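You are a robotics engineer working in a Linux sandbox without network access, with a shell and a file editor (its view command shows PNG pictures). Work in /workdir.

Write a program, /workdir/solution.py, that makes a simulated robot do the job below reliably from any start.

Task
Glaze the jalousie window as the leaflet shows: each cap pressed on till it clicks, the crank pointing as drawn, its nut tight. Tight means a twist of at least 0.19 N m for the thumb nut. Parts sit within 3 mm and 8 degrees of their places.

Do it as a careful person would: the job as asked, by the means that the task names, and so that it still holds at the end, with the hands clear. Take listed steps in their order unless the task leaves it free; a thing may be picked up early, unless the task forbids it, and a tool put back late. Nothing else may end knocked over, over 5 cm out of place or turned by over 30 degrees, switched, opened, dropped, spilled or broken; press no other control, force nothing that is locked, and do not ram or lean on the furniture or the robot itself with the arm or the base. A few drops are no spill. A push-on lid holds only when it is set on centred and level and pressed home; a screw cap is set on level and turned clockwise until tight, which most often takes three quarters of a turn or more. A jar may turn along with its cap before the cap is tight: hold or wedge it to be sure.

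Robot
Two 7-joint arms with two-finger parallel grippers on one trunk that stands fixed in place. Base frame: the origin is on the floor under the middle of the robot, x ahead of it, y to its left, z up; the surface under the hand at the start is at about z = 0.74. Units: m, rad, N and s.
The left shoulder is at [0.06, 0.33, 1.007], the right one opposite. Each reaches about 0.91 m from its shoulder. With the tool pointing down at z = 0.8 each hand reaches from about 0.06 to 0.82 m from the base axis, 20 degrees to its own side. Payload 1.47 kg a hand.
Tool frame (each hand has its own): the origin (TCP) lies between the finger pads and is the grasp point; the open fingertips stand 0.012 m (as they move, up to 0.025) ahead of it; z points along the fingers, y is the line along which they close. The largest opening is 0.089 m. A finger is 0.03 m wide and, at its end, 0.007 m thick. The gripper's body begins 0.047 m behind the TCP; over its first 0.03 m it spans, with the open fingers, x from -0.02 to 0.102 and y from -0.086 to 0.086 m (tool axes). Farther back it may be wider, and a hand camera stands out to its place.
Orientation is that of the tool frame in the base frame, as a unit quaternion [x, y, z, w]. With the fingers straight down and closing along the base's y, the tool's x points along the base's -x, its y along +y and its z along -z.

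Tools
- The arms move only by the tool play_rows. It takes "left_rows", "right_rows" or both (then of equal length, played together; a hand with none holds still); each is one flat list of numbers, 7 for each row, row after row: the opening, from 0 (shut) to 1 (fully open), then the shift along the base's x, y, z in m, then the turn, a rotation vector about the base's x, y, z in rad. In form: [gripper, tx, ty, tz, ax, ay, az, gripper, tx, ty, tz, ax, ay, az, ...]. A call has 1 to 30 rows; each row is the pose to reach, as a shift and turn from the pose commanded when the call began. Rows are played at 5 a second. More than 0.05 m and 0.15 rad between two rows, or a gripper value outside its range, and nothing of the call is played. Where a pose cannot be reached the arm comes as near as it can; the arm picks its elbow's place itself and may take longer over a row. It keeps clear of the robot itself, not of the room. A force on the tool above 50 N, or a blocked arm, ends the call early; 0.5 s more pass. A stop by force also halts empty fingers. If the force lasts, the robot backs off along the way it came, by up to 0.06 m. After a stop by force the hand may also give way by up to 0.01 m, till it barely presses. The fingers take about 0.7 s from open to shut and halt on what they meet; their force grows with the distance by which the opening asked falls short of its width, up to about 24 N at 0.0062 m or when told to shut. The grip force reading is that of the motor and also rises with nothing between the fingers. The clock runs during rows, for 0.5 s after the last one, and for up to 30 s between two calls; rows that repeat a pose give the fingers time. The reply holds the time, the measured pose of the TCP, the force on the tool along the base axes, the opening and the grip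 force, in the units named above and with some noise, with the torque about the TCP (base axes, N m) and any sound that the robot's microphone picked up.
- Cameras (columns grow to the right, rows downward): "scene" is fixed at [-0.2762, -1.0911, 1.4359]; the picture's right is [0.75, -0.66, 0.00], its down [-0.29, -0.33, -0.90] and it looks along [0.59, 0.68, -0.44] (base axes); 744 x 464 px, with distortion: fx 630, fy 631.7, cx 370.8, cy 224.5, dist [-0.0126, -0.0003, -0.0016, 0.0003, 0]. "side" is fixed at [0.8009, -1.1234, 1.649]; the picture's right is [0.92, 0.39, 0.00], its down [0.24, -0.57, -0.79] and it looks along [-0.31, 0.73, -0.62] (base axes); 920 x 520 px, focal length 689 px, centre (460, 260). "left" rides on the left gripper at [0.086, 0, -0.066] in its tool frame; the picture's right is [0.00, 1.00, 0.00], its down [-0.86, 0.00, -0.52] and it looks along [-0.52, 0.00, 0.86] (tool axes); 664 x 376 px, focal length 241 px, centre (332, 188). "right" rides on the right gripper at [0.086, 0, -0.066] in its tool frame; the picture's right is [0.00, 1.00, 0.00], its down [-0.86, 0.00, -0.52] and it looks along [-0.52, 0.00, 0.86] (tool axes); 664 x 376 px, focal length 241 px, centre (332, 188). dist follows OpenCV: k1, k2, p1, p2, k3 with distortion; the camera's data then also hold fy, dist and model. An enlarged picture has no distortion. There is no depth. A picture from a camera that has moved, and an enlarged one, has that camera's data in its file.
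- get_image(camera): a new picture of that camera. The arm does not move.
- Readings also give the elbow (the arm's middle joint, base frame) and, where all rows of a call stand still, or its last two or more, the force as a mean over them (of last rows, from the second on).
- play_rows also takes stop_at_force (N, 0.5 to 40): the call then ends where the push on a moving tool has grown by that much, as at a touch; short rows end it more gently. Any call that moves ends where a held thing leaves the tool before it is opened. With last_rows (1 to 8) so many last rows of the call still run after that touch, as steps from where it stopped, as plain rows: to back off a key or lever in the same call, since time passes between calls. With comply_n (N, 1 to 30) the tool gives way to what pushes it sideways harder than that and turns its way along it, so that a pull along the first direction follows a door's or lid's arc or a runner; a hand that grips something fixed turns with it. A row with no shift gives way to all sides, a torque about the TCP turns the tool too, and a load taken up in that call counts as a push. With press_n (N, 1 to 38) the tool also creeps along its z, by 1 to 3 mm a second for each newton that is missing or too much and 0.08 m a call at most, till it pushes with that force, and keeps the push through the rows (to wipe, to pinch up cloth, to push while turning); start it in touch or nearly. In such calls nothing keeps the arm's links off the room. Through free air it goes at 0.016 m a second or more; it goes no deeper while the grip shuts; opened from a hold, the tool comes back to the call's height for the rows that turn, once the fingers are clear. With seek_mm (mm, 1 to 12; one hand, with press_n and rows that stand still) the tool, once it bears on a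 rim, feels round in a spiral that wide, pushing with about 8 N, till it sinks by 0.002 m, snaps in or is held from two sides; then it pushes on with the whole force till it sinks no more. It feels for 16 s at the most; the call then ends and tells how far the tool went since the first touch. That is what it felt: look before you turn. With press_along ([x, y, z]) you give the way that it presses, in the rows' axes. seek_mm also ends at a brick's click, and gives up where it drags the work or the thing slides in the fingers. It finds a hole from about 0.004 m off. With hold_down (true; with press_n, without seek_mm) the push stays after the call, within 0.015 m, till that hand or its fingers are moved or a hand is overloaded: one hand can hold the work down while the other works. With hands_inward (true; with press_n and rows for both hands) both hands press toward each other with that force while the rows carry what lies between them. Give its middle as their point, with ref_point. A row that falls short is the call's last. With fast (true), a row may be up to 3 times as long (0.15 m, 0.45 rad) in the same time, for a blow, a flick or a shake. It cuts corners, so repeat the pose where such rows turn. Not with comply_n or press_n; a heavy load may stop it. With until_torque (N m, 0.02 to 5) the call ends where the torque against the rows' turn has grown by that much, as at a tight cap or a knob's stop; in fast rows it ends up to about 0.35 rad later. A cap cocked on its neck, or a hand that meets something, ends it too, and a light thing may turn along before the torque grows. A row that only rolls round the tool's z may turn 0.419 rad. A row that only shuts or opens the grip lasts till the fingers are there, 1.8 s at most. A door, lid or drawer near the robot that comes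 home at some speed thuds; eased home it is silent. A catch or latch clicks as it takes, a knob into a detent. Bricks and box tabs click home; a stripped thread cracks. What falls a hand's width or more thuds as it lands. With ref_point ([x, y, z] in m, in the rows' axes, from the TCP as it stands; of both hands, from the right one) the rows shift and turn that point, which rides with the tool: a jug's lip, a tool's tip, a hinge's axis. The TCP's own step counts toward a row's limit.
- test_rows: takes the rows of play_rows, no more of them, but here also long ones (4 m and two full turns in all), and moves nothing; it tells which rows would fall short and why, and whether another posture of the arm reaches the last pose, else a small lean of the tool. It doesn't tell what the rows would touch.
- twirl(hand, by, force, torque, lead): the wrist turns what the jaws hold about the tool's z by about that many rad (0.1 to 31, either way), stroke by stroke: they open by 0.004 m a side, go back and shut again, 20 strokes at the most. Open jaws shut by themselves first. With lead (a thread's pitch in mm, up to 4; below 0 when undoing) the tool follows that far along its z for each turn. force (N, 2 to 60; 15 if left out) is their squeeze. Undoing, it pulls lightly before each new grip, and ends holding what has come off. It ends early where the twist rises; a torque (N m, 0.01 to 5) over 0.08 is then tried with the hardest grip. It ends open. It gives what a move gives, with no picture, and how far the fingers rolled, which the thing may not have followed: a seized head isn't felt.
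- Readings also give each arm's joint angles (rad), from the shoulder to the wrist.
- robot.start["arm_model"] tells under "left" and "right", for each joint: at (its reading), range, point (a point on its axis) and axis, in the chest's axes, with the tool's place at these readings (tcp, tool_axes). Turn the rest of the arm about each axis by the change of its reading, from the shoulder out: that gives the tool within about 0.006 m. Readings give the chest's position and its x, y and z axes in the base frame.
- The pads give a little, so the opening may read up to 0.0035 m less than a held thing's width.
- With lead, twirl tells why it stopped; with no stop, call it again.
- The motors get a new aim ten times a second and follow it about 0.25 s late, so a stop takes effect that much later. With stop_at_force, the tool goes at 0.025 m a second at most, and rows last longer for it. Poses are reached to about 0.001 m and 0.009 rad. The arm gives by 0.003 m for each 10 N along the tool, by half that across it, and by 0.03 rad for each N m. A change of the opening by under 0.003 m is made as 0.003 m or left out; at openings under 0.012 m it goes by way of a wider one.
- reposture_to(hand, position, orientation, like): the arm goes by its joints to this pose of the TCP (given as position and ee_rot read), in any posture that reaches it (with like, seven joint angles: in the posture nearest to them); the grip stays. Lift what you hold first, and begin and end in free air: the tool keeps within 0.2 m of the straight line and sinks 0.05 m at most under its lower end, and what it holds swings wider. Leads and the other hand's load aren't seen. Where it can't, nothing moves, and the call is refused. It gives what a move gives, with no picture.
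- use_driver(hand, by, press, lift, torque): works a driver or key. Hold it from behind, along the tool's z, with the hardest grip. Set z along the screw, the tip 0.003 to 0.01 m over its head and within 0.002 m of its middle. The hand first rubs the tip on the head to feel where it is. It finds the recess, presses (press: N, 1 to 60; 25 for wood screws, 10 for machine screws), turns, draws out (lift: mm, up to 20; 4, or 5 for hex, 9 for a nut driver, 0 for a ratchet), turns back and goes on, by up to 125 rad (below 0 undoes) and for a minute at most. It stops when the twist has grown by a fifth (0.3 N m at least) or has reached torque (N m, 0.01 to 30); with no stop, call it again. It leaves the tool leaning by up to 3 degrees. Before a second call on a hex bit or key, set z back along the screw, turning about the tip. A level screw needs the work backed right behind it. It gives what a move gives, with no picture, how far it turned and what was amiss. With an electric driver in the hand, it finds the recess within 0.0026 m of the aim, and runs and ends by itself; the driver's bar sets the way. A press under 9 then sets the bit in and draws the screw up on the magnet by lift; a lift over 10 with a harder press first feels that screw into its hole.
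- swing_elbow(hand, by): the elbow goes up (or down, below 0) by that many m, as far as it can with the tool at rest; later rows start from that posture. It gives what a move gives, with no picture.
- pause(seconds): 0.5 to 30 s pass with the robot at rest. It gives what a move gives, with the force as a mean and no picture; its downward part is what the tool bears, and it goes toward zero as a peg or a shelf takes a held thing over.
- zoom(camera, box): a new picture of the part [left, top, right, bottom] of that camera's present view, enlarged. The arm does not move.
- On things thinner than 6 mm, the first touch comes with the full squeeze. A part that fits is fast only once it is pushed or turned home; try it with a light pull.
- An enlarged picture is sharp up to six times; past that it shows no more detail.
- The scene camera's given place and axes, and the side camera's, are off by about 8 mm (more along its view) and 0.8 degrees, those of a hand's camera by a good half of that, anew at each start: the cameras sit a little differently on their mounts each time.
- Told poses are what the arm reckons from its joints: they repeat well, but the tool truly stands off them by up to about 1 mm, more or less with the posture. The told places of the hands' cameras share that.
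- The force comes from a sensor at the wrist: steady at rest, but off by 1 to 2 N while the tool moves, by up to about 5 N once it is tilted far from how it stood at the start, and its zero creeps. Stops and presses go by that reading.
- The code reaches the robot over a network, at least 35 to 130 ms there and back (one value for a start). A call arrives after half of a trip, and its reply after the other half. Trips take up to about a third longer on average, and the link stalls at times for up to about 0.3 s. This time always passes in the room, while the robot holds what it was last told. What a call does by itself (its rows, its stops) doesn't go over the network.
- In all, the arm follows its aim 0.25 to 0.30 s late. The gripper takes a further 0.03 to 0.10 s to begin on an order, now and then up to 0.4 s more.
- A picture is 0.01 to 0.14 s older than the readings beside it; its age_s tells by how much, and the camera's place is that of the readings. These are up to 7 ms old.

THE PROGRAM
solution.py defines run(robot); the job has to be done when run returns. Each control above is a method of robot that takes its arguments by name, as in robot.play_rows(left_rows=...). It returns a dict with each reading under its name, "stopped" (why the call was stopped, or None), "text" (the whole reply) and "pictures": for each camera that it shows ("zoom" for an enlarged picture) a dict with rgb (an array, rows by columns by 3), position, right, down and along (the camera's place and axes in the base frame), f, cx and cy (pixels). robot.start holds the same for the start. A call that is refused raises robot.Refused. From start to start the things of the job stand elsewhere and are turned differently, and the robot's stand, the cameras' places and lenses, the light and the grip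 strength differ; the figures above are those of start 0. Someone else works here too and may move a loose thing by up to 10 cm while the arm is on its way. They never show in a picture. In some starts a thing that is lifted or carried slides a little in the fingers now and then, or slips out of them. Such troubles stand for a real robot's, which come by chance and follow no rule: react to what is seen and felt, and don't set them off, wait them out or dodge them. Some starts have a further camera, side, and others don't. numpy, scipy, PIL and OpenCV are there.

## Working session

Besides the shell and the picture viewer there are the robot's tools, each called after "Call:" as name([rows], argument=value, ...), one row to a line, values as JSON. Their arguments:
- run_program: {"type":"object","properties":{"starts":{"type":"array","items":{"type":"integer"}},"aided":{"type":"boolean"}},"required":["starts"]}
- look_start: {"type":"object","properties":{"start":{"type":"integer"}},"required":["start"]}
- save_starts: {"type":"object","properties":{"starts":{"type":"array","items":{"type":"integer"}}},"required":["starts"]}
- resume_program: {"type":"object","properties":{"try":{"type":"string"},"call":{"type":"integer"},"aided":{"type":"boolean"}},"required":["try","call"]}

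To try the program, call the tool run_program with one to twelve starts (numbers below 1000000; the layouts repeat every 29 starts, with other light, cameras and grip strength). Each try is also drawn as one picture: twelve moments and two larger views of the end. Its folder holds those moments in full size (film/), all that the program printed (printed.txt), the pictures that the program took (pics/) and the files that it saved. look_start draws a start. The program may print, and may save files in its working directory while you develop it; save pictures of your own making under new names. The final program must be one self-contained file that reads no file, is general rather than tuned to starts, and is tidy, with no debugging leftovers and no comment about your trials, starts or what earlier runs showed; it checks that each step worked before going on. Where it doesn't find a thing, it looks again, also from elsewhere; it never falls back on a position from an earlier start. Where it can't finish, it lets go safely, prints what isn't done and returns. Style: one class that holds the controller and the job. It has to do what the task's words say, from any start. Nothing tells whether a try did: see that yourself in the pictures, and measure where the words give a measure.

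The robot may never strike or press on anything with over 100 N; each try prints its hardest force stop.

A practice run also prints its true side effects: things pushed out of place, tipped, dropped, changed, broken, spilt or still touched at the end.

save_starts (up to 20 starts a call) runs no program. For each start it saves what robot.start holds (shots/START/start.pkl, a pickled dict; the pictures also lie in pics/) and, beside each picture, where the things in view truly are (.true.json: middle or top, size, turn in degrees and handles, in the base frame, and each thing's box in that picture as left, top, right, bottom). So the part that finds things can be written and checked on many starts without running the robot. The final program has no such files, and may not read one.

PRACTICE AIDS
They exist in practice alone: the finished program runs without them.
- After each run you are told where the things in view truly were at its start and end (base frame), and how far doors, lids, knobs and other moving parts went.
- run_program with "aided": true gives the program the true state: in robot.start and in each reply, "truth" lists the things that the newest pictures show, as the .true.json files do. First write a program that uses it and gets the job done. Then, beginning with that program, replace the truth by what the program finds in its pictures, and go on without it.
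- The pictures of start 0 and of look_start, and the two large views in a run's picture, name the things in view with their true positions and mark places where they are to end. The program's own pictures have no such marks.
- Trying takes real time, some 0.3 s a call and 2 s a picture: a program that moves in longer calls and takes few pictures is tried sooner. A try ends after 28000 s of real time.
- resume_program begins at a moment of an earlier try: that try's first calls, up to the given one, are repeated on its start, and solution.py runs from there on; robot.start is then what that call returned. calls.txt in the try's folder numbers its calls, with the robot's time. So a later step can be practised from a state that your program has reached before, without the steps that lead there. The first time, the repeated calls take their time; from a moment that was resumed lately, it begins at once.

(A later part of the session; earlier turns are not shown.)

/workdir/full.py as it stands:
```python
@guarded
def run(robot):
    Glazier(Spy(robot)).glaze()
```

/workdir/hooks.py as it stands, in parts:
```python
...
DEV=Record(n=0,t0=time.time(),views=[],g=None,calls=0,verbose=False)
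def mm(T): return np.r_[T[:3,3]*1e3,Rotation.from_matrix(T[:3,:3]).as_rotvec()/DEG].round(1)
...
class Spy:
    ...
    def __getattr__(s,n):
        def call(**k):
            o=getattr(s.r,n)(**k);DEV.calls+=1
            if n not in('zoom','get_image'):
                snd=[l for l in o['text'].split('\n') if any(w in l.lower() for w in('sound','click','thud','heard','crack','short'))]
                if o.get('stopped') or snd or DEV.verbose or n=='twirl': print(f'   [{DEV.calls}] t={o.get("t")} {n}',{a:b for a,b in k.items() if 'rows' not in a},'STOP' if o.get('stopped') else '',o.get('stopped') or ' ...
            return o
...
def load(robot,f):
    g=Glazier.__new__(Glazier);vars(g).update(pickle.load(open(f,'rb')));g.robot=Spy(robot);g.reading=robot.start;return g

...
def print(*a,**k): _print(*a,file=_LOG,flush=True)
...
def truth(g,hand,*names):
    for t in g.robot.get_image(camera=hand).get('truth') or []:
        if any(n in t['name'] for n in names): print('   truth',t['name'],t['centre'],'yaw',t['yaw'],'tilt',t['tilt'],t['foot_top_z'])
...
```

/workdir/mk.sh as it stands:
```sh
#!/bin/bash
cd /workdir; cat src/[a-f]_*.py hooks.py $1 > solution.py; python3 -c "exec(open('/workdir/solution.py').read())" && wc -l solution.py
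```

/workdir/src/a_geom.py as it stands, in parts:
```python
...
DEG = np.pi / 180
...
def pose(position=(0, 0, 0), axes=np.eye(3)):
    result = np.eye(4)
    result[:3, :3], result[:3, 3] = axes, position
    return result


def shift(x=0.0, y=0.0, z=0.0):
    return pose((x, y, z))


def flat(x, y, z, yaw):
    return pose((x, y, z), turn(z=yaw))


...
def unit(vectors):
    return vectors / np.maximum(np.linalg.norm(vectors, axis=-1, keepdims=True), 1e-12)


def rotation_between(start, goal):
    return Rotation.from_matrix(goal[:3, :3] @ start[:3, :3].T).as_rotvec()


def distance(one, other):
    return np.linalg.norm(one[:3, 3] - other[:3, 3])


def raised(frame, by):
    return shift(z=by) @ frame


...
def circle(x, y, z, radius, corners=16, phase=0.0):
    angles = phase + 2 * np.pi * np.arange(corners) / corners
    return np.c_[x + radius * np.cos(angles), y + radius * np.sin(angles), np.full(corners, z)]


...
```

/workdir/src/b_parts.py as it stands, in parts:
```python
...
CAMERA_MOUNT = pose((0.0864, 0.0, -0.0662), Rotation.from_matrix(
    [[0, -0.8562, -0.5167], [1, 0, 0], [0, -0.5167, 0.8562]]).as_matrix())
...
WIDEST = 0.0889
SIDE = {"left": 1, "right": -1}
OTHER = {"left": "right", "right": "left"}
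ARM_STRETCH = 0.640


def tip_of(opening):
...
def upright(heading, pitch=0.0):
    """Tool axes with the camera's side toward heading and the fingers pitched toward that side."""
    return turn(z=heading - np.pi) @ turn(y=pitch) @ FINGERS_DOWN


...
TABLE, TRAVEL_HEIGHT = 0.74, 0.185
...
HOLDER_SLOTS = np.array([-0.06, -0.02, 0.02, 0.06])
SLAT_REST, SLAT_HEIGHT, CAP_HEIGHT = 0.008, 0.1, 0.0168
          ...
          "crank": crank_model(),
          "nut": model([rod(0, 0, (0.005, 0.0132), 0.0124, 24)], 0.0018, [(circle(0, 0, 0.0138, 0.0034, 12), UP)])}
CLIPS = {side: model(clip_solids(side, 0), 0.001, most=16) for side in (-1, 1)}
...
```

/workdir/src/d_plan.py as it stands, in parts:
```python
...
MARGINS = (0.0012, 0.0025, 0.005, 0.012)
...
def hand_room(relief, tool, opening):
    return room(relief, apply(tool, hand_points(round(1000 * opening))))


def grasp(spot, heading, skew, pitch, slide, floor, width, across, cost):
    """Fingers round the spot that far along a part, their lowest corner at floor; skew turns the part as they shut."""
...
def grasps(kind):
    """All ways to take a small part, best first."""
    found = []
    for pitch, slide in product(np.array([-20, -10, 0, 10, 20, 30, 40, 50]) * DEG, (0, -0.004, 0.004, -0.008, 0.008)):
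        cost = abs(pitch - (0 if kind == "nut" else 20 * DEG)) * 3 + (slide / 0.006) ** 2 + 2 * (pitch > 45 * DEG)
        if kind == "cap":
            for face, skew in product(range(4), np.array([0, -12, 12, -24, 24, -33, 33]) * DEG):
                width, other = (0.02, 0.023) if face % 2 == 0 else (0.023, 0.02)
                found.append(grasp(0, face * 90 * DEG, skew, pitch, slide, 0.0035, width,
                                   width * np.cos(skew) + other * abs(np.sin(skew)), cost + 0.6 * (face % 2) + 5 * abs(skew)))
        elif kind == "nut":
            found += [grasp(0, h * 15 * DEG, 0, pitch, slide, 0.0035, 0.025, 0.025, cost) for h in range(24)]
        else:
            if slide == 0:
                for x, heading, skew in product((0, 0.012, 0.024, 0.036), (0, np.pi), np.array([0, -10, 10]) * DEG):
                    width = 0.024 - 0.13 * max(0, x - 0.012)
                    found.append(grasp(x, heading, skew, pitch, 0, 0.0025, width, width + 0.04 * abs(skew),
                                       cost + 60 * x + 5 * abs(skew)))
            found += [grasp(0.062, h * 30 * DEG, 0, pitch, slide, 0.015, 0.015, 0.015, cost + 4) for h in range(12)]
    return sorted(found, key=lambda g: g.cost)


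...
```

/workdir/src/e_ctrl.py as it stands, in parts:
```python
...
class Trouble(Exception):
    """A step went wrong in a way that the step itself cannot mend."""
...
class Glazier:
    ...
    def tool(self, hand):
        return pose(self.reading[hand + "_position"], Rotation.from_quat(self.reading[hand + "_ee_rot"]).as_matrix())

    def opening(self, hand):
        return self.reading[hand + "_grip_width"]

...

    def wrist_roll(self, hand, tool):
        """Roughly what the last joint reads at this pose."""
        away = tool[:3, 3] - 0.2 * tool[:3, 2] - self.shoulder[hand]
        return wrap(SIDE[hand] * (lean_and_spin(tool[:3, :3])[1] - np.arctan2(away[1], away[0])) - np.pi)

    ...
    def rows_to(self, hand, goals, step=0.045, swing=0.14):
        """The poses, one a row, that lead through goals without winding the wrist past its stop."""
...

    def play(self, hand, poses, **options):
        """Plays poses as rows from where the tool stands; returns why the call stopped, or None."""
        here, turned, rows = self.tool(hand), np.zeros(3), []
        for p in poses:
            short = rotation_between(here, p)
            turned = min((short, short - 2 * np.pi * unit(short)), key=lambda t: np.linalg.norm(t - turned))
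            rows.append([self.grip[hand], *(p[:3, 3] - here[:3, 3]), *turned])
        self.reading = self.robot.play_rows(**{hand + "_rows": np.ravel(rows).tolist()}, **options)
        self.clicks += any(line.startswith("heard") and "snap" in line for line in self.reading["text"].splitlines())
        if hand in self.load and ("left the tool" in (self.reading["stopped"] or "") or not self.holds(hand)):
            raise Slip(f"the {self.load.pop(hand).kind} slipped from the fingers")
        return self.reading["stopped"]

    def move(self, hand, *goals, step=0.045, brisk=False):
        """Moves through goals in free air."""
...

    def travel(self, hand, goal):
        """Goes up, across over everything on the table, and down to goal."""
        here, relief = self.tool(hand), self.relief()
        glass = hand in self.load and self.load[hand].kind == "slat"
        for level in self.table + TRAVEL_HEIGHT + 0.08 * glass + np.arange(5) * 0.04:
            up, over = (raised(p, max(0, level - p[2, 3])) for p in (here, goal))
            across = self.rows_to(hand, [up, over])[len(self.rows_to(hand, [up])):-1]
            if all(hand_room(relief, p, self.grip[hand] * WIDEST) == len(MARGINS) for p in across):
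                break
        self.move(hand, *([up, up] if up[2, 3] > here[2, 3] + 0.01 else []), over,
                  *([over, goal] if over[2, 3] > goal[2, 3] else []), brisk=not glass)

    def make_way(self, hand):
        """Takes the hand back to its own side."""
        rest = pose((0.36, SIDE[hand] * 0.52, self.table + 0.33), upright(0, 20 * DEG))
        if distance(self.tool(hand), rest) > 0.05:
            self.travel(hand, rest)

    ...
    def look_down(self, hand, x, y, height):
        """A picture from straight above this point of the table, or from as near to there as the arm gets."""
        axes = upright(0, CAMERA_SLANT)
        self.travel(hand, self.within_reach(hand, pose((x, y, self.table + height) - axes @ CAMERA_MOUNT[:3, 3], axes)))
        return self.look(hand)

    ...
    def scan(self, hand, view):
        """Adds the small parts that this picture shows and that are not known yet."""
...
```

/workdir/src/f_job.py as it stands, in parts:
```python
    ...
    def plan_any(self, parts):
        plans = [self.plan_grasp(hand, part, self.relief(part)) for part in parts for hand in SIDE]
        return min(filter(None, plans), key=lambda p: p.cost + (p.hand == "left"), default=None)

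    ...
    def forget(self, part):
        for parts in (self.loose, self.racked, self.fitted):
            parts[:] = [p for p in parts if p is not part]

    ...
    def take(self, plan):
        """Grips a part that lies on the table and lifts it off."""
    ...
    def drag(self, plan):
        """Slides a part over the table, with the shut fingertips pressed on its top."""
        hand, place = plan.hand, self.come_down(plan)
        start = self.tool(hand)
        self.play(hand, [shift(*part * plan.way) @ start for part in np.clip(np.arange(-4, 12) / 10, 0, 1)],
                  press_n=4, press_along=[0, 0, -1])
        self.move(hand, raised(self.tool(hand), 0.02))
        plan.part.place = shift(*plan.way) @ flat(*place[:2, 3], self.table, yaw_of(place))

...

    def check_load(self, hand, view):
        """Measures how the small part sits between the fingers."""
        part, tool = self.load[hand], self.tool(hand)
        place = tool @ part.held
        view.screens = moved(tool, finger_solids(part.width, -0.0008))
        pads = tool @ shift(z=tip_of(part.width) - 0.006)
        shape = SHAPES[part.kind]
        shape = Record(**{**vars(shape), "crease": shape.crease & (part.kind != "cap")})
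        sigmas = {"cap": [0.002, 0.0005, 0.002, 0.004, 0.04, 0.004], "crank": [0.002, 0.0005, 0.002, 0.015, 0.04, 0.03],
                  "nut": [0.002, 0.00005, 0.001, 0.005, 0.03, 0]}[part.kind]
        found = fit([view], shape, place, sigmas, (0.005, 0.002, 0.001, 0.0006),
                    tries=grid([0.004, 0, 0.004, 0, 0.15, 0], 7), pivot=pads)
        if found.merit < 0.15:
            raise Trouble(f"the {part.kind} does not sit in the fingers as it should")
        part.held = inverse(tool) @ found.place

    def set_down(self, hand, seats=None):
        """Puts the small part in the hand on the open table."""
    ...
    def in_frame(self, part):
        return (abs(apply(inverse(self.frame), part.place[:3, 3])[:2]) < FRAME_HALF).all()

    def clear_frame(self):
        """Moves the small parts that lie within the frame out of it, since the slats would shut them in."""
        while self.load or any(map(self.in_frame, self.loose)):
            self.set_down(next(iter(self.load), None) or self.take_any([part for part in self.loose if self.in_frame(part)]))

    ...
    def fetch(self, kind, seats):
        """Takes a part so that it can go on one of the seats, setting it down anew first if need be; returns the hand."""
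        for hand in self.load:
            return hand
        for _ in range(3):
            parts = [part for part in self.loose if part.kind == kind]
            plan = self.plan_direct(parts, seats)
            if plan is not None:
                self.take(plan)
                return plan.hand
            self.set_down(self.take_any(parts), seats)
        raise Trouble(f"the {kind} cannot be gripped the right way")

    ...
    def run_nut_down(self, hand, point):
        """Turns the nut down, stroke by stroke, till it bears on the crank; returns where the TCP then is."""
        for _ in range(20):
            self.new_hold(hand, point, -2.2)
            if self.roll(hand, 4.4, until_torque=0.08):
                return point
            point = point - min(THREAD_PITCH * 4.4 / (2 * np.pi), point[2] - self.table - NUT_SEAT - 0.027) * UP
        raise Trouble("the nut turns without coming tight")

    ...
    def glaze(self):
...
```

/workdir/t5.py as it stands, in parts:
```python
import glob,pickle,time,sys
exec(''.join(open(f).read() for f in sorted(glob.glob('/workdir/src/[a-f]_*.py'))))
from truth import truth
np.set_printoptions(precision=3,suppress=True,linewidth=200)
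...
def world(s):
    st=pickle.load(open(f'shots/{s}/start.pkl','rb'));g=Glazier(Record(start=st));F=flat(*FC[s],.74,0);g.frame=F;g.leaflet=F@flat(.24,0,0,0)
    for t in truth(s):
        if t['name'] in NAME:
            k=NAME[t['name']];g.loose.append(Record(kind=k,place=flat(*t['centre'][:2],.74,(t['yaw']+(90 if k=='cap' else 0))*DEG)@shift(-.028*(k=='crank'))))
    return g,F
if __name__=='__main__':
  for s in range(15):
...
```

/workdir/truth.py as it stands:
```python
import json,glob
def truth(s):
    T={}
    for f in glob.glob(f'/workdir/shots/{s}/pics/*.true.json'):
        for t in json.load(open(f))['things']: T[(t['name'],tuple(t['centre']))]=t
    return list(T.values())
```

View /workdir/v/a.png

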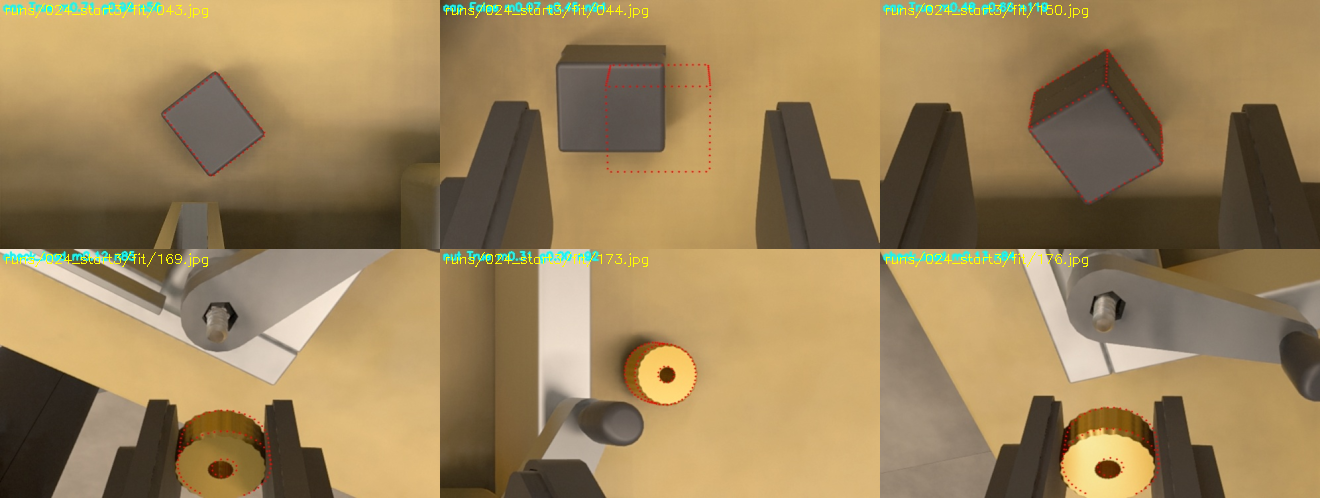

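```bash
cd /workdir; python3 - <<'E'
p='src/e_ctrl.py';s=open(p).read()
a=s.index('    def play(self');b=s.index('        self.clicks += ')
s=s[:a]+'''    def rows(self, hand, poses):
        """The argument of play_rows for these poses, from where the tool stands."""
        here, turned, rows = self.tool(hand), np.zeros(3), []
        for p in poses:
            short = rotation_between(here, p)
            turned = min((short, short - 2 * np.pi * unit(short)), key=lambda t: np.linalg.norm(t - turned))
            rows.append([self.grip[hand], *(p[:3, 3] - here[:3, 3]), *turned])
        return {hand + "_rows": np.ravel(rows).tolist()}

    def play(self, hand, poses, **options):
        """Plays poses as rows; returns why the call stopped, or None."""
        return self.heed(hand, self.robot.play_rows(**self.rows(hand, poses), **options))

    def heed(self, hand, reading):
        """Takes in the reply to a move."""
        self.reading = reading
'''+s[b:]
a=s.index('    def travel(self');b=s.index('    def make_way(')
s=s[:a]+'''    def route(self, hand, goal):
        """The corners of a way up, across over everything on the table, and down to goal."""
        here, relief = self.tool(hand), self.relief()
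        for level in self.table + TRAVEL_HEIGHT + 0.08 * self.carries_slat(hand) + np.arange(5) * 0.04:
            up, over = (raised(p, max(0, level - p[2, 3])) for p in (here, goal))
            across = self.rows_to(hand, [up, over])[len(self.rows_to(hand, [up])):-1]
            if all(hand_room(relief, p, self.grip[hand] * WIDEST) == len(MARGINS) for p in across):
                break
        return [up, up] * (up[2, 3] > here[2, 3] + 0.01) + [over] + [over, goal] * (over[2, 3] > goal[2, 3])

    def travel(self, hand, goal):
        """Goes to goal over everything on the table, first unwinding the arm if a joint would meet its stop."""
        trial = self.robot.test_rows(**self.rows(hand, self.rows_to(hand, self.route(hand, goal), 0.1, 0.4)[:30]))
        if "every row is in reach" not in trial["text"] or abs(np.take(self.reading[hand + "_joint angles"], (0, 2))).max() > 2.4:
            gate = pose((0.5, SIDE[hand] * 0.42, self.table + 0.33), upright(0, 20 * DEG))
            self.move(hand, *self.route(hand, gate), brisk=not self.carries_slat(hand))
            self.heed(hand, self.robot.reposture_to(hand=hand, position=gate[:3, 3].tolist(), like=PLAIN_POSTURE,
                                                    orientation=Rotation.from_matrix(gate[:3, :3]).as_quat().tolist()))
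        self.move(hand, *self.route(hand, goal), brisk=not self.carries_slat(hand))

'''+s[b:]
s=s.replace('''    def wrist_roll(self''','''    def carries_slat(self, hand):
        return hand in self.load and self.load[hand].kind == "slat"

    def wrist_roll(self''')
open(p,'w').write(s)
p='src/b_parts.py';s=open(p).read()
s=s.replace("ARM_STRETCH = 0.640\n","ARM_STRETCH = 0.640\nPLAIN_POSTURE = [0.0, -0.4, 0.0, 2.25, 0.0, 0.95, 0.0]\n")
s=s.replace("circle(0, 0, 0.0138, 0.0034, 12)","circle(0, 0, 0.0138, 0.0034, 24)")
open(p,'w').write(s)
p='src/d_plan.py';s=open(p).read()
s=s.replace("[0, -12, 12, -24, 24, -33, 33]","[0, -12, 12, -22, 22]")
open(p,'w').write(s)
p='src/f_job.py';s=open(p).read()
s=s.replace('''        if found.merit < 0.15:
            raise Trouble(f"the {part.kind} does not sit''','''        if found.merit < (0.08 if part.kind == "nut" else 0.15):
            raise Trouble(f"the {part.kind} does not sit''')
a=s.index('        self.move(hand, raised(self.tool(hand), 0.02))\n        plan.part.place');b=s.index('    def check_load(')
s=s[:a]+'''        self.forget(plan.part)
        self.scan(hand, self.look_down(hand, *(place[:3, 3] + plan.way)[:2], 0.33))

    def take_any(self, wanted):
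        """Takes a wanted part in whatever way is best, sliding it into the open first if need be; returns the hand."""
        for drags_left in (3, 2, 1, 0):
            parts = list(filter(wanted, self.loose))
            plan = self.plan_any(parts)
            pull = drags_left and (plan is None or plan.cost > 5) and next(filter(None, map(self.plan_drag, parts)), None)
            if not pull:
                break
            self.drag(pull)
        if plan is None:
            raise Trouble("no part that is needed is in sight and in reach")
        self.take(plan)
        return plan.hand

'''+s[b:]
s=s.replace("self.take_any([part for part in self.loose if self.in_frame(part)])","self.take_any(self.in_frame)")
s=s.replace("self.set_down(self.take_any(parts), seats)","self.set_down(self.take_any(lambda part: part.kind == kind), seats)")
s=s.replace("np.clip(np.arange(-4, 12) / 10, 0, 1)","np.clip(np.arange(-6, 16) / 14, 0, 1)")
open(p,'w').write(s)
p='hooks.py';s=open(p).read()
s=s.replace("if n not in('zoom','get_image'):","""if n=='test_rows':
                if 'every row is in reach' not in o['text']: print(f'   [{DEV.calls}] test:',o['text'][:200])
            elif n not in('zoom','get_image'):
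                if n=='reposture_to': print(f'   [{DEV.calls}] REPOSTURE',o[k['hand']+'_joint angles'])""")
s+='''_drag=Glazier.drag
def drag(s,plan):
    print(f' drag [{DEV.calls}]',plan.hand,plan.part.kind,mm(plan.part.place)[[0,1,5]],plan.way*1e3,round(plan.grasp.pitch/DEG),round(plan.grasp.slide*1e3));_drag(s,plan)
Glazier.drag=drag
'''
open(p,'w').write(s)
E
./mk.sh full.py
```

```text
1600 solution.py
```

Call:
run_program(starts=[0,2,4,5,6,7])

```text
start 0: the program ran to its end; ended at 0 s after 0 calls; force stops 0; side effects: none; picture: runs/028_start0/film.png
truly, at the start (base frame, m): green slat middle [0.49, 0.353, 0.798], turned -105.0 degrees; green slat middle [0.47, 0.276, 0.798], turned -105.0 degrees; frosted slat middle [0.501, 0.392, 0.798], turned -105.0 degrees; frosted slat middle [0.48, 0.315, 0.798], turned -105.0 degrees; window crank middle [0.346, -0.29, 0.757], turned -8.0 degrees; clip cap middle [0.43, -0.058, 0.748], turned -169.0 degrees; clip cap middle [0.469, 0.018, 0.748], turned 69.0 degrees; clip cap middle [0.664, -0.385, 0.748], turned 147.0 degrees; clip cap middle [0.573, -0.29, 0.748], turned 19.0 degrees; clip cap middle [0.378, -0.396, 0.748], turned -85.0 degrees; clip cap middle [0.525, -0.263, 0.748], turned -26.0 degrees; clip cap middle [0.518, -0.022, 0.748], turned -7.0 degrees; clip cap middle [0.642, -0.029, 0.748], turned -114.0 degrees; thumb nut middle [0.545, -0.528, 0.747], turned -17.0 degrees; slat holder middle [0.485, 0.334, 0.76], turned -105.0 degrees
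truly, at the end (base frame, m): green slat middle [0.49, 0.353, 0.798], turned -105.0 degrees; green slat middle [0.47, 0.276, 0.798], turned -105.0 degrees; frosted slat middle [0.501, 0.392, 0.798], turned -105.0 degrees; frosted slat middle [0.48, 0.315, 0.798], turned -105.0 degrees; window crank middle [0.346, -0.29, 0.757], turned -8.0 degrees; clip cap middle [0.43, -0.058, 0.748], turned -169.0 degrees; clip cap middle [0.469, 0.018, 0.748], turned 69.0 degrees; clip cap middle [0.664, -0.385, 0.748], turned 147.0 degrees; clip cap middle [0.573, -0.29, 0.748], turned 19.0 degrees; clip cap middle [0.378, -0.396, 0.748], turned -85.0 degrees; clip cap middle [0.525, -0.263, 0.748], turned -26.0 degrees; clip cap middle [0.518, -0.022, 0.748], turned -7.0 degrees; clip cap middle [0.642, -0.029, 0.748], turned -114.0 degrees; thumb nut middle [0.545, -0.528, 0.747], turned -17.0 degrees; slat holder middle [0.485, 0.334, 0.76], turned -105.0 degrees
           ~~~~~~~~~~^^^^^^^^^^^^
  File "solution.py", line 842, in route
    return [up, up] * (up[2, 3] > here[2, 3] + 0.01) + [over] + [over, goal] * (over[2, 3] > goal[2, 3])
           ~~~~~~~~~^~~~~~~~~~~~~~~~~~~~~~~~~~~~~~~~
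TypeError: can't multiply sequence by non-int of type 'numpy.bool'

real 0

start 2: the program ran to its end; ended at 0 s after 0 calls; force stops 0; side effects: none; picture: runs/028_start2/film.png
truly, at the start (base frame, m): green slat middle [0.427, 0.565, 0.798], turned -77.0 degrees; green slat middle [0.444, 0.487, 0.798], turned -77.0 degrees; frosted slat middle [0.418, 0.604, 0.798], turned -77.0 degrees; frosted slat middle [0.435, 0.526, 0.798], turned -77.0 degrees; window crank middle [0.52, 0.115, 0.757], turned -124.0 degrees; clip cap middle [0.411, 0.031, 0.748], turned -140.0 degrees; clip cap middle [0.673, -0.326, 0.748], turned 95.0 degrees; clip cap middle [0.462, -0.128, 0.748], turned -104.0 degrees; clip cap middle [0.3, 0.0, 0.748], turned 101.0 degrees; clip cap middle [0.322, -0.272, 0.748], turned 56.0 degrees; clip cap middle [0.576, -0.328, 0.748], turned -94.0 degrees; clip cap middle [0.517, 0.034, 0.748], turned -66.0 degrees; clip cap middle [0.399, -0.107, 0.748], turned -116.0 degrees; thumb nut middle [0.622, -0.06, 0.747], turned 12.0 degrees; slat holder middle [0.431, 0.546, 0.76], turned -77.0 degrees
truly, at the end (base frame, m): green slat middle [0.427, 0.565, 0.798], turned -77.0 degrees; green slat middle [0.444, 0.487, 0.798], turned -77.0 degrees; frosted slat middle [0.418, 0.604, 0.798], turned -77.0 degrees; frosted slat middle [0.435, 0.526, 0.798], turned -77.0 degrees; window crank middle [0.52, 0.115, 0.757], turned -124.0 degrees; clip cap middle [0.411, 0.031, 0.748], turned -140.0 degrees; clip cap middle [0.673, -0.326, 0.748], turned 95.0 degrees; clip cap middle [0.462, -0.128, 0.748], turned -104.0 degrees; clip cap middle [0.3, 0.0, 0.748], turned 101.0 degrees; clip cap middle [0.322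, -0.272, 0.748], turned 56.0 degrees; clip cap middle [0.576, -0.328, 0.748], turned -94.0 degrees; clip cap middle [0.517, 0.034, 0.748], turned -66.0 degrees; clip cap middle [0.399, -0.107, 0.748], turned -116.0 degrees; thumb nut middle [0.622, -0.06, 0.747], turned 12.0 degrees; slat holder middle [0.431, 0.546, 0.76], turned -77.0 degrees
           ~~~~~~~~~~^^^^^^^^^^^^
  File "solution.py", line 842, in route
    return [up, up] * (up[2, 3] > here[2, 3] + 0.01) + [over] + [over, goal] * (over[2, 3] > goal[2, 3])
           ~~~~~~~~~^~~~~~~~~~~~~~~~~~~~~~~~~~~~~~~~
TypeError: can't multiply sequence by non-int of type 'numpy.bool'

real 0

start 4: the program ran to its end; ended at 0 s after 0 calls; force stops 0; side effects: none; picture: runs/028_start4/film.png
truly, at the start (base frame, m): green slat middle [0.66, 0.47, 0.798], turned -93.0 degrees; green slat middle [0.656, 0.39, 0.798], turned -93.0 degrees; frosted slat middle [0.661, 0.51, 0.798], turned -93.0 degrees; frosted slat middle [0.658, 0.43, 0.798], turned -93.0 degrees; window crank middle [0.611, 0.045, 0.757], turned 28.0 degrees; clip cap middle [0.508, -0.305, 0.748], turned 171.0 degrees; clip cap middle [0.463, -0.381, 0.748], turned 136.0 degrees; clip cap middle [0.606, -0.18, 0.748], turned -83.0 degrees; clip cap middle [0.552, -0.081, 0.748], turned -101.0 degrees; clip cap middle [0.558, -0.239, 0.748], turned 145.0 degrees; clip cap middle [0.482, -0.172, 0.748], turned 81.0 degrees; clip cap middle [0.677, -0.358, 0.748], turned 73.0 degrees; clip cap middle [0.567, -0.468, 0.748], turned 87.0 degrees; thumb nut middle [0.666, -0.079, 0.747], turned 85.0 degrees
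truly, at the end (base frame, m): green slat middle [0.66, 0.47, 0.798], turned -93.0 degrees; green slat middle [0.656, 0.39, 0.798], turned -93.0 degrees; frosted slat middle [0.661, 0.51, 0.798], turned -93.0 degrees; frosted slat middle [0.658, 0.43, 0.798], turned -93.0 degrees; window crank middle [0.611, 0.045, 0.757], turned 28.0 degrees; clip cap middle [0.508, -0.305, 0.748], turned 171.0 degrees; clip cap middle [0.463, -0.381, 0.748], turned 136.0 degrees; clip cap middle [0.606, -0.18, 0.748], turned -83.0 degrees; clip cap middle [0.552, -0.081, 0.748], turned -101.0 degrees; clip cap middle [0.558, -0.239, 0.748], turned 145.0 degrees; clip cap middle [0.482, -0.172, 0.748], turned 81.0 degrees; clip cap middle [0.677, -0.358, 0.748], turned 73.0 degrees; clip cap middle [0.567, -0.468, 0.748], turned 87.0 degrees; thumb nut middle [0.666, -0.079, 0.747], turned 85.0 degrees
           ~~~~~~~~~~^^^^^^^^^^^^
  File "solution.py", line 842, in route
    return [up, up] * (up[2, 3] > here[2, 3] + 0.01) + [over] + [over, goal] * (over[2, 3] > goal[2, 3])
           ~~~~~~~~~^~~~~~~~~~~~~~~~~~~~~~~~~~~~~~~~
TypeError: can't multiply sequence by non-int of type 'numpy.bool'

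real 0

start 5: the program ran to its end; ended at 0 s after 0 calls; force stops 0; side effects: none; picture: runs/028_start5/film.png
truly, at the start (base frame, m): green slat middle [0.554, 0.463, 0.798], turned -85.0 degrees; green slat middle [0.561, 0.383, 0.798], turned -85.0 degrees; frosted slat middle [0.551, 0.503, 0.798], turned -85.0 degrees; frosted slat middle [0.558, 0.423, 0.798], turned -85.0 degrees; window crank middle [0.718, -0.195, 0.757], turned -82.0 degrees; clip cap middle [0.495, 0.136, 0.748], turned -17.0 degrees; clip cap middle [0.478, -0.476, 0.748], turned -44.0 degrees; clip cap middle [0.726, -0.317, 0.748], turned 13.0 degrees; clip cap middle [0.493, -0.088, 0.748], turned 110.0 degrees; clip cap middle [0.451, -0.302, 0.748], turned 72.0 degrees; clip cap middle [0.598, -0.123, 0.748], turned 25.0 degrees; clip cap middle [0.46, -0.029, 0.748], turned 73.0 degrees; clip cap middle [0.771, -0.257, 0.748], turned -66.0 degrees; thumb nut middle [0.585, -0.247, 0.747], turned -56.0 degrees
truly, at the end (base frame, m): green slat middle [0.554, 0.463, 0.798], turned -85.0 degrees; green slat middle [0.561, 0.383, 0.798], turned -85.0 degrees; frosted slat middle [0.551, 0.503, 0.798], turned -85.0 degrees; frosted slat middle [0.558, 0.423, 0.798], turned -85.0 degrees; window crank middle [0.718, -0.195, 0.757], turned -82.0 degrees; clip cap middle [0.495, 0.136, 0.748], turned -17.0 degrees; clip cap middle [0.478, -0.476, 0.748], turned -44.0 degrees; clip cap middle [0.726, -0.317, 0.748], turned 13.0 degrees; clip cap middle [0.493, -0.088, 0.748], turned 110.0 degrees; clip cap middle [0.451, -0.302, 0.748], turned 72.0 degrees; clip cap middle [0.598, -0.123, 0.748], turned 25.0 degrees; clip cap middle [0.46,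 -0.029, 0.748], turned 73.0 degrees; clip cap middle [0.771, -0.257, 0.748], turned -66.0 degrees; thumb nut middle [0.585, -0.247, 0.747], turned -56.0 degrees
           ~~~~~~~~~~^^^^^^^^^^^^
  File "solution.py", line 842, in route
    return [up, up] * (up[2, 3] > here[2, 3] + 0.01) + [over] + [over, goal] * (over[2, 3] > goal[2, 3])
           ~~~~~~~~~^~~~~~~~~~~~~~~~~~~~~~~~~~~~~~~~
TypeError: can't multiply sequence by non-int of type 'numpy.bool'

real 0

start 6: the program ran to its end; ended at 0 s after 0 calls; force stops 0; side effects: none; picture: runs/028_start6/film.png
truly, at the start (base frame, m): green slat middle [0.659, 0.412, 0.798], turned -90.0 degrees; green slat middle [0.659, 0.332, 0.798], turned -90.0 degrees; frosted slat middle [0.659, 0.452, 0.798], turned -90.0 degrees; frosted slat middle [0.659, 0.372, 0.798], turned -90.0 degrees; window crank middle [0.452, -0.218, 0.757], turned 65.0 degrees; clip cap middle [0.656, -0.036, 0.748], turned -32.0 degrees; clip cap middle [0.786, -0.052, 0.748], turned -145.0 degrees; clip cap middle [0.676, -0.318, 0.748], turned 118.0 degrees; clip cap middle [0.549, -0.059, 0.748], turned -111.0 degrees; clip cap middle [0.417, -0.336, 0.748], turned 146.0 degrees; clip cap middle [0.588, -0.207, 0.748], turned 168.0 degrees; clip cap middle [0.68, -0.193, 0.748], turned -92.0 degrees; clip cap middle [0.599, -0.113, 0.748], turned 36.0 degrees; thumb nut middle [0.74, -0.198, 0.747], turned 161.0 degrees
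truly, at the end (base frame, m): green slat middle [0.659, 0.412, 0.798], turned -90.0 degrees; green slat middle [0.659, 0.332, 0.798], turned -90.0 degrees; frosted slat middle [0.659, 0.452, 0.798], turned -90.0 degrees; frosted slat middle [0.659, 0.372, 0.798], turned -90.0 degrees; window crank middle [0.452, -0.218, 0.757], turned 65.0 degrees; clip cap middle [0.656, -0.036, 0.748], turned -32.0 degrees; clip cap middle [0.786, -0.052, 0.748], turned -145.0 degrees; clip cap middle [0.676, -0.318, 0.748], turned 118.0 degrees; clip cap middle [0.549, -0.059, 0.748], turned -111.0 degrees; clip cap middle [0.417, -0.336, 0.748], turned 146.0 degrees; clip cap middle [0.588, -0.207, 0.748], turned 168.0 degrees; clip cap middle [0.68, -0.193, 0.748], turned -92.0 degrees; clip cap middle [0.599, -0.113, 0.748], turned 36.0 degrees; thumb nut middle [0.74, -0.198, 0.747], turned 161.0 degrees
           ~~~~~~~~~~^^^^^^^^^^^^
  File "solution.py", line 842, in route
    return [up, up] * (up[2, 3] > here[2, 3] + 0.01) + [over] + [over, goal] * (over[2, 3] > goal[2, 3])
           ~~~~~~~~~^~~~~~~~~~~~~~~~~~~~~~~~~~~~~~~~
TypeError: can't multiply sequence by non-int of type 'numpy.bool'

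real 0

start 7: the program ran to its end; ended at 0 s after 0 calls; force stops 0; side effects: none; picture: runs/028_start7/film.png
truly, at the start (base frame, m): green slat middle [0.402, 0.341, 0.798], turned -91.0 degrees; green slat middle [0.4, 0.261, 0.798], turned -91.0 degrees; frosted slat middle [0.402, 0.381, 0.798], turned -91.0 degrees; frosted slat middle [0.401, 0.301, 0.798], turned -91.0 degrees; window crank middle [0.657, -0.53, 0.757], turned 31.0 degrees; clip cap middle [0.443, 0.079, 0.748], turned 159.0 degrees; clip cap middle [0.671, -0.107, 0.748], turned -128.0 degrees; clip cap middle [0.45, -0.374, 0.748], turned 130.0 degrees; clip cap middle [0.595, -0.369, 0.748], turned -164.0 degrees; clip cap middle [0.615, -0.227, 0.748], turned 170.0 degrees; clip cap middle [0.528, -0.519, 0.748], turned -109.0 degrees; clip cap middle [0.385, -0.253, 0.748], turned -15.0 degrees; clip cap middle [0.659, -0.3, 0.748], turned 102.0 degrees; thumb nut middle [0.463, -0.156, 0.747], turned 120.0 degrees; slat holder middle [0.401, 0.321, 0.76], turned -91.0 degrees
truly, at the end (base frame, m): green slat middle [0.402, 0.341, 0.798], turned -91.0 degrees; green slat middle [0.4, 0.261, 0.798], turned -91.0 degrees; frosted slat middle [0.402, 0.381, 0.798], turned -91.0 degrees; frosted slat middle [0.401, 0.301, 0.798], turned -91.0 degrees; window crank middle [0.657, -0.53, 0.757], turned 31.0 degrees; clip cap middle [0.443, 0.079, 0.748], turned 159.0 degrees; clip cap middle [0.671, -0.107, 0.748], turned -128.0 degrees; clip cap middle [0.45, -0.374, 0.748], turned 130.0 degrees; clip cap middle [0.595, -0.369, 0.748], turned -164.0 degrees; clip cap middle [0.615, -0.227, 0.748], turned 170.0 degrees; clip cap middle [0.528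, -0.519, 0.748], turned -109.0 degrees; clip cap middle [0.385, -0.253, 0.748], turned -15.0 degrees; clip cap middle [0.659, -0.3, 0.748], turned 102.0 degrees; thumb nut middle [0.463, -0.156, 0.747], turned 120.0 degrees; slat holder middle [0.401, 0.321, 0.76], turned -91.0 degrees
           ~~~~~~~~~~^^^^^^^^^^^^
  File "solution.py", line 842, in route
    return [up, up] * (up[2, 3] > here[2, 3] + 0.01) + [over] + [over, goal] * (over[2, 3] > goal[2, 3])
           ~~~~~~~~~^~~~~~~~~~~~~~~~~~~~~~~~~~~~~~~~
TypeError: can't multiply sequence by non-int of type 'numpy.bool'

real 0
```

```bash
cd /workdir; ./sm 028
```

```text
### 028_start0  
Traceback (most recent call last):
TypeError: can't multiply sequence by non-int of type 'numpy.bool'
### 028_start2  
Traceback (most recent call last):
TypeError: can't multiply sequence by non-int of type 'numpy.bool'
### 028_start4  
Traceback (most recent call last):
TypeError: can't multiply sequence by non-int of type 'numpy.bool'
### 028_start5  
Traceback (most recent call last):
TypeError: can't multiply sequence by non-int of type 'numpy.bool'
### 028_start6  
Traceback (most recent call last):
TypeError: can't multiply sequence by non-int of type 'numpy.bool'
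### 028_start7  
Traceback (most recent call last):
TypeError: can't multiply sequence by non-int of type 'numpy.bool'
```

```bash
cd /workdir; python3 - <<'E'
p='src/e_ctrl.py';s=open(p).read()
s=s.replace("""        return [up, up] * (up[2, 3] > here[2, 3] + 0.01) + [over] + [over, goal] * (over[2, 3] > goal[2, 3])""",
"""        return ([up, up] if up[2, 3] > here[2, 3] + 0.01 else []) + ([over, over, goal] if over[2, 3] > goal[2, 3] else [goal])""")
open(p,'w').write(s)
E
cat > smoke.py <<'E'
"""Kinematic mock: runs the job's control flow with vision stubbed out."""
import sys,glob,pickle,traceback
exec(''.join(open(f).read() for f in sorted(glob.glob('/workdir/src/[a-f]_*.py'))))
exec(open('/workdir/t5.py').read().split("from truth import truth")[1].split("if __name__")[0].join(["from truth import truth",""]))
class Mock:
    Refused=RuntimeError
    def __init__(s,st): s.start=st;s.r={k:v for k,v in st.items()};s.r['text']='heard: snap';s.r['stopped']=None;s.n=0;s.w={}
    def play_rows(s,**k):
        s.n+=1;s.r=dict(s.r);s.r['stopped']='the torque grew' if 'until_torque' in k else None
        for h in SIDE:
            if h+'_rows' in k:
                R=np.reshape(k[h+'_rows'],(-1,7));assert 1<=len(R)<=30,len(R);f=3 if k.get('fast') else 1
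                d=np.diff(np.vstack([np.zeros(6),R[:,1:]]),axis=0);assert np.linalg.norm(d[:,:3],axis=1).max()<=.05*f,d
                s.r[h+'_position']=np.add(s.r[h+'_position'],R[-1,1:4]);s.r[h+'_ee_rot']=(Rotation.from_rotvec(R[-1,4:])*Rotation.from_quat(s.r[h+'_ee_rot'])).as_quat()
                s.r[h+'_grip_width']=max(R[-1,0]*WIDEST,s.w.get(h,0) if R[-1,0]==0 else 0)
                s.r[h+'_joint angles']=[0,0,0,0,0,0,G.wrist_roll(h,pose(s.r[h+'_position'],Rotation.from_quat(s.r[h+'_ee_rot']).as_matrix()))]
        return s.r
    def test_rows(s,**k): return dict(text='every row is in reach' if s.n%17 else 'no')
    def reposture_to(s,**k): return s.r
    def pause(s,**k): return s.r
    def get_image(s,camera,**k):
        T=G.tool(camera)@CAMERA_MOUNT;p=dict(rgb=np.zeros((376,664,3),'uint8'),position=T[:3,3],right=T[:3,0],down=T[:3,1],along=T[:3,2],f=241,cx=332,cy=188)
        return dict(pictures={camera:p,'zoom':p},text='')
    zoom=get_image
def fit(views,shape,place,*a,**k): return Record(place=place,merit=.5,seen=500)
def is_part(*a): return True
def slat_colour(v,p): return next(x.colour for x in G.racked if distance(x.place,p)<.005)
_cd=Glazier.come_down
def cd(s,plan): s.robot.w[plan.hand]=plan.grasp.width;return _cd(s,plan)
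Glazier.come_down=cd
_ts=Glazier.take_slat
def ts(s,*a): s.robot.w['left']=.006;return _ts(s,*a)
Glazier.take_slat=ts
_dr=Glazier.drag
def dr(s,plan):
    _dr(s,plan);plan.part.place=shift(*plan.way)@plan.part.place;s.loose.append(plan.part);print('  drag',plan.part.kind)
Glazier.drag=dr
def lower(s,hand,seat,height,force,step=.001,_l=Glazier.lower): return _l(s,hand,seat,max(height,0),force,step)
Glazier.lower=lower
for n in map(int,sys.argv[1:]):
    g,F=world(n);G=Glazier(Mock(g.robot.start));G.frame,G.leaflet,G.loose=g.frame,g.leaflet,g.loose
    T=[t for t in truth(n) if t['name'].endswith('slat')];T.sort(key=lambda t:t['centre'][1])
    G.holder=flat(*np.mean([t['centre'] for t in T],0)[:2],.74,(T[0]['yaw']+90)*DEG)
    G.racked=[Record(kind='slat',place=G.holder@shift(0,y,SLAT_REST),offset=y,colour=t['name'].split()[0]) for y,t in zip(HOLDER_SLOTS,T)]
    G.glaze();print(n,'calls',G.robot.n)
E
time python3 smoke.py 4 2>&1 | tail -12
```

```text
  drag nut
The window is glazed.
4 calls 231
real	0m8.377s
user	0m8.508s
sys	0m0.072s
```

```bash
cd /workdir; ./mk.sh full.py
```

```text
1600 solution.py
```

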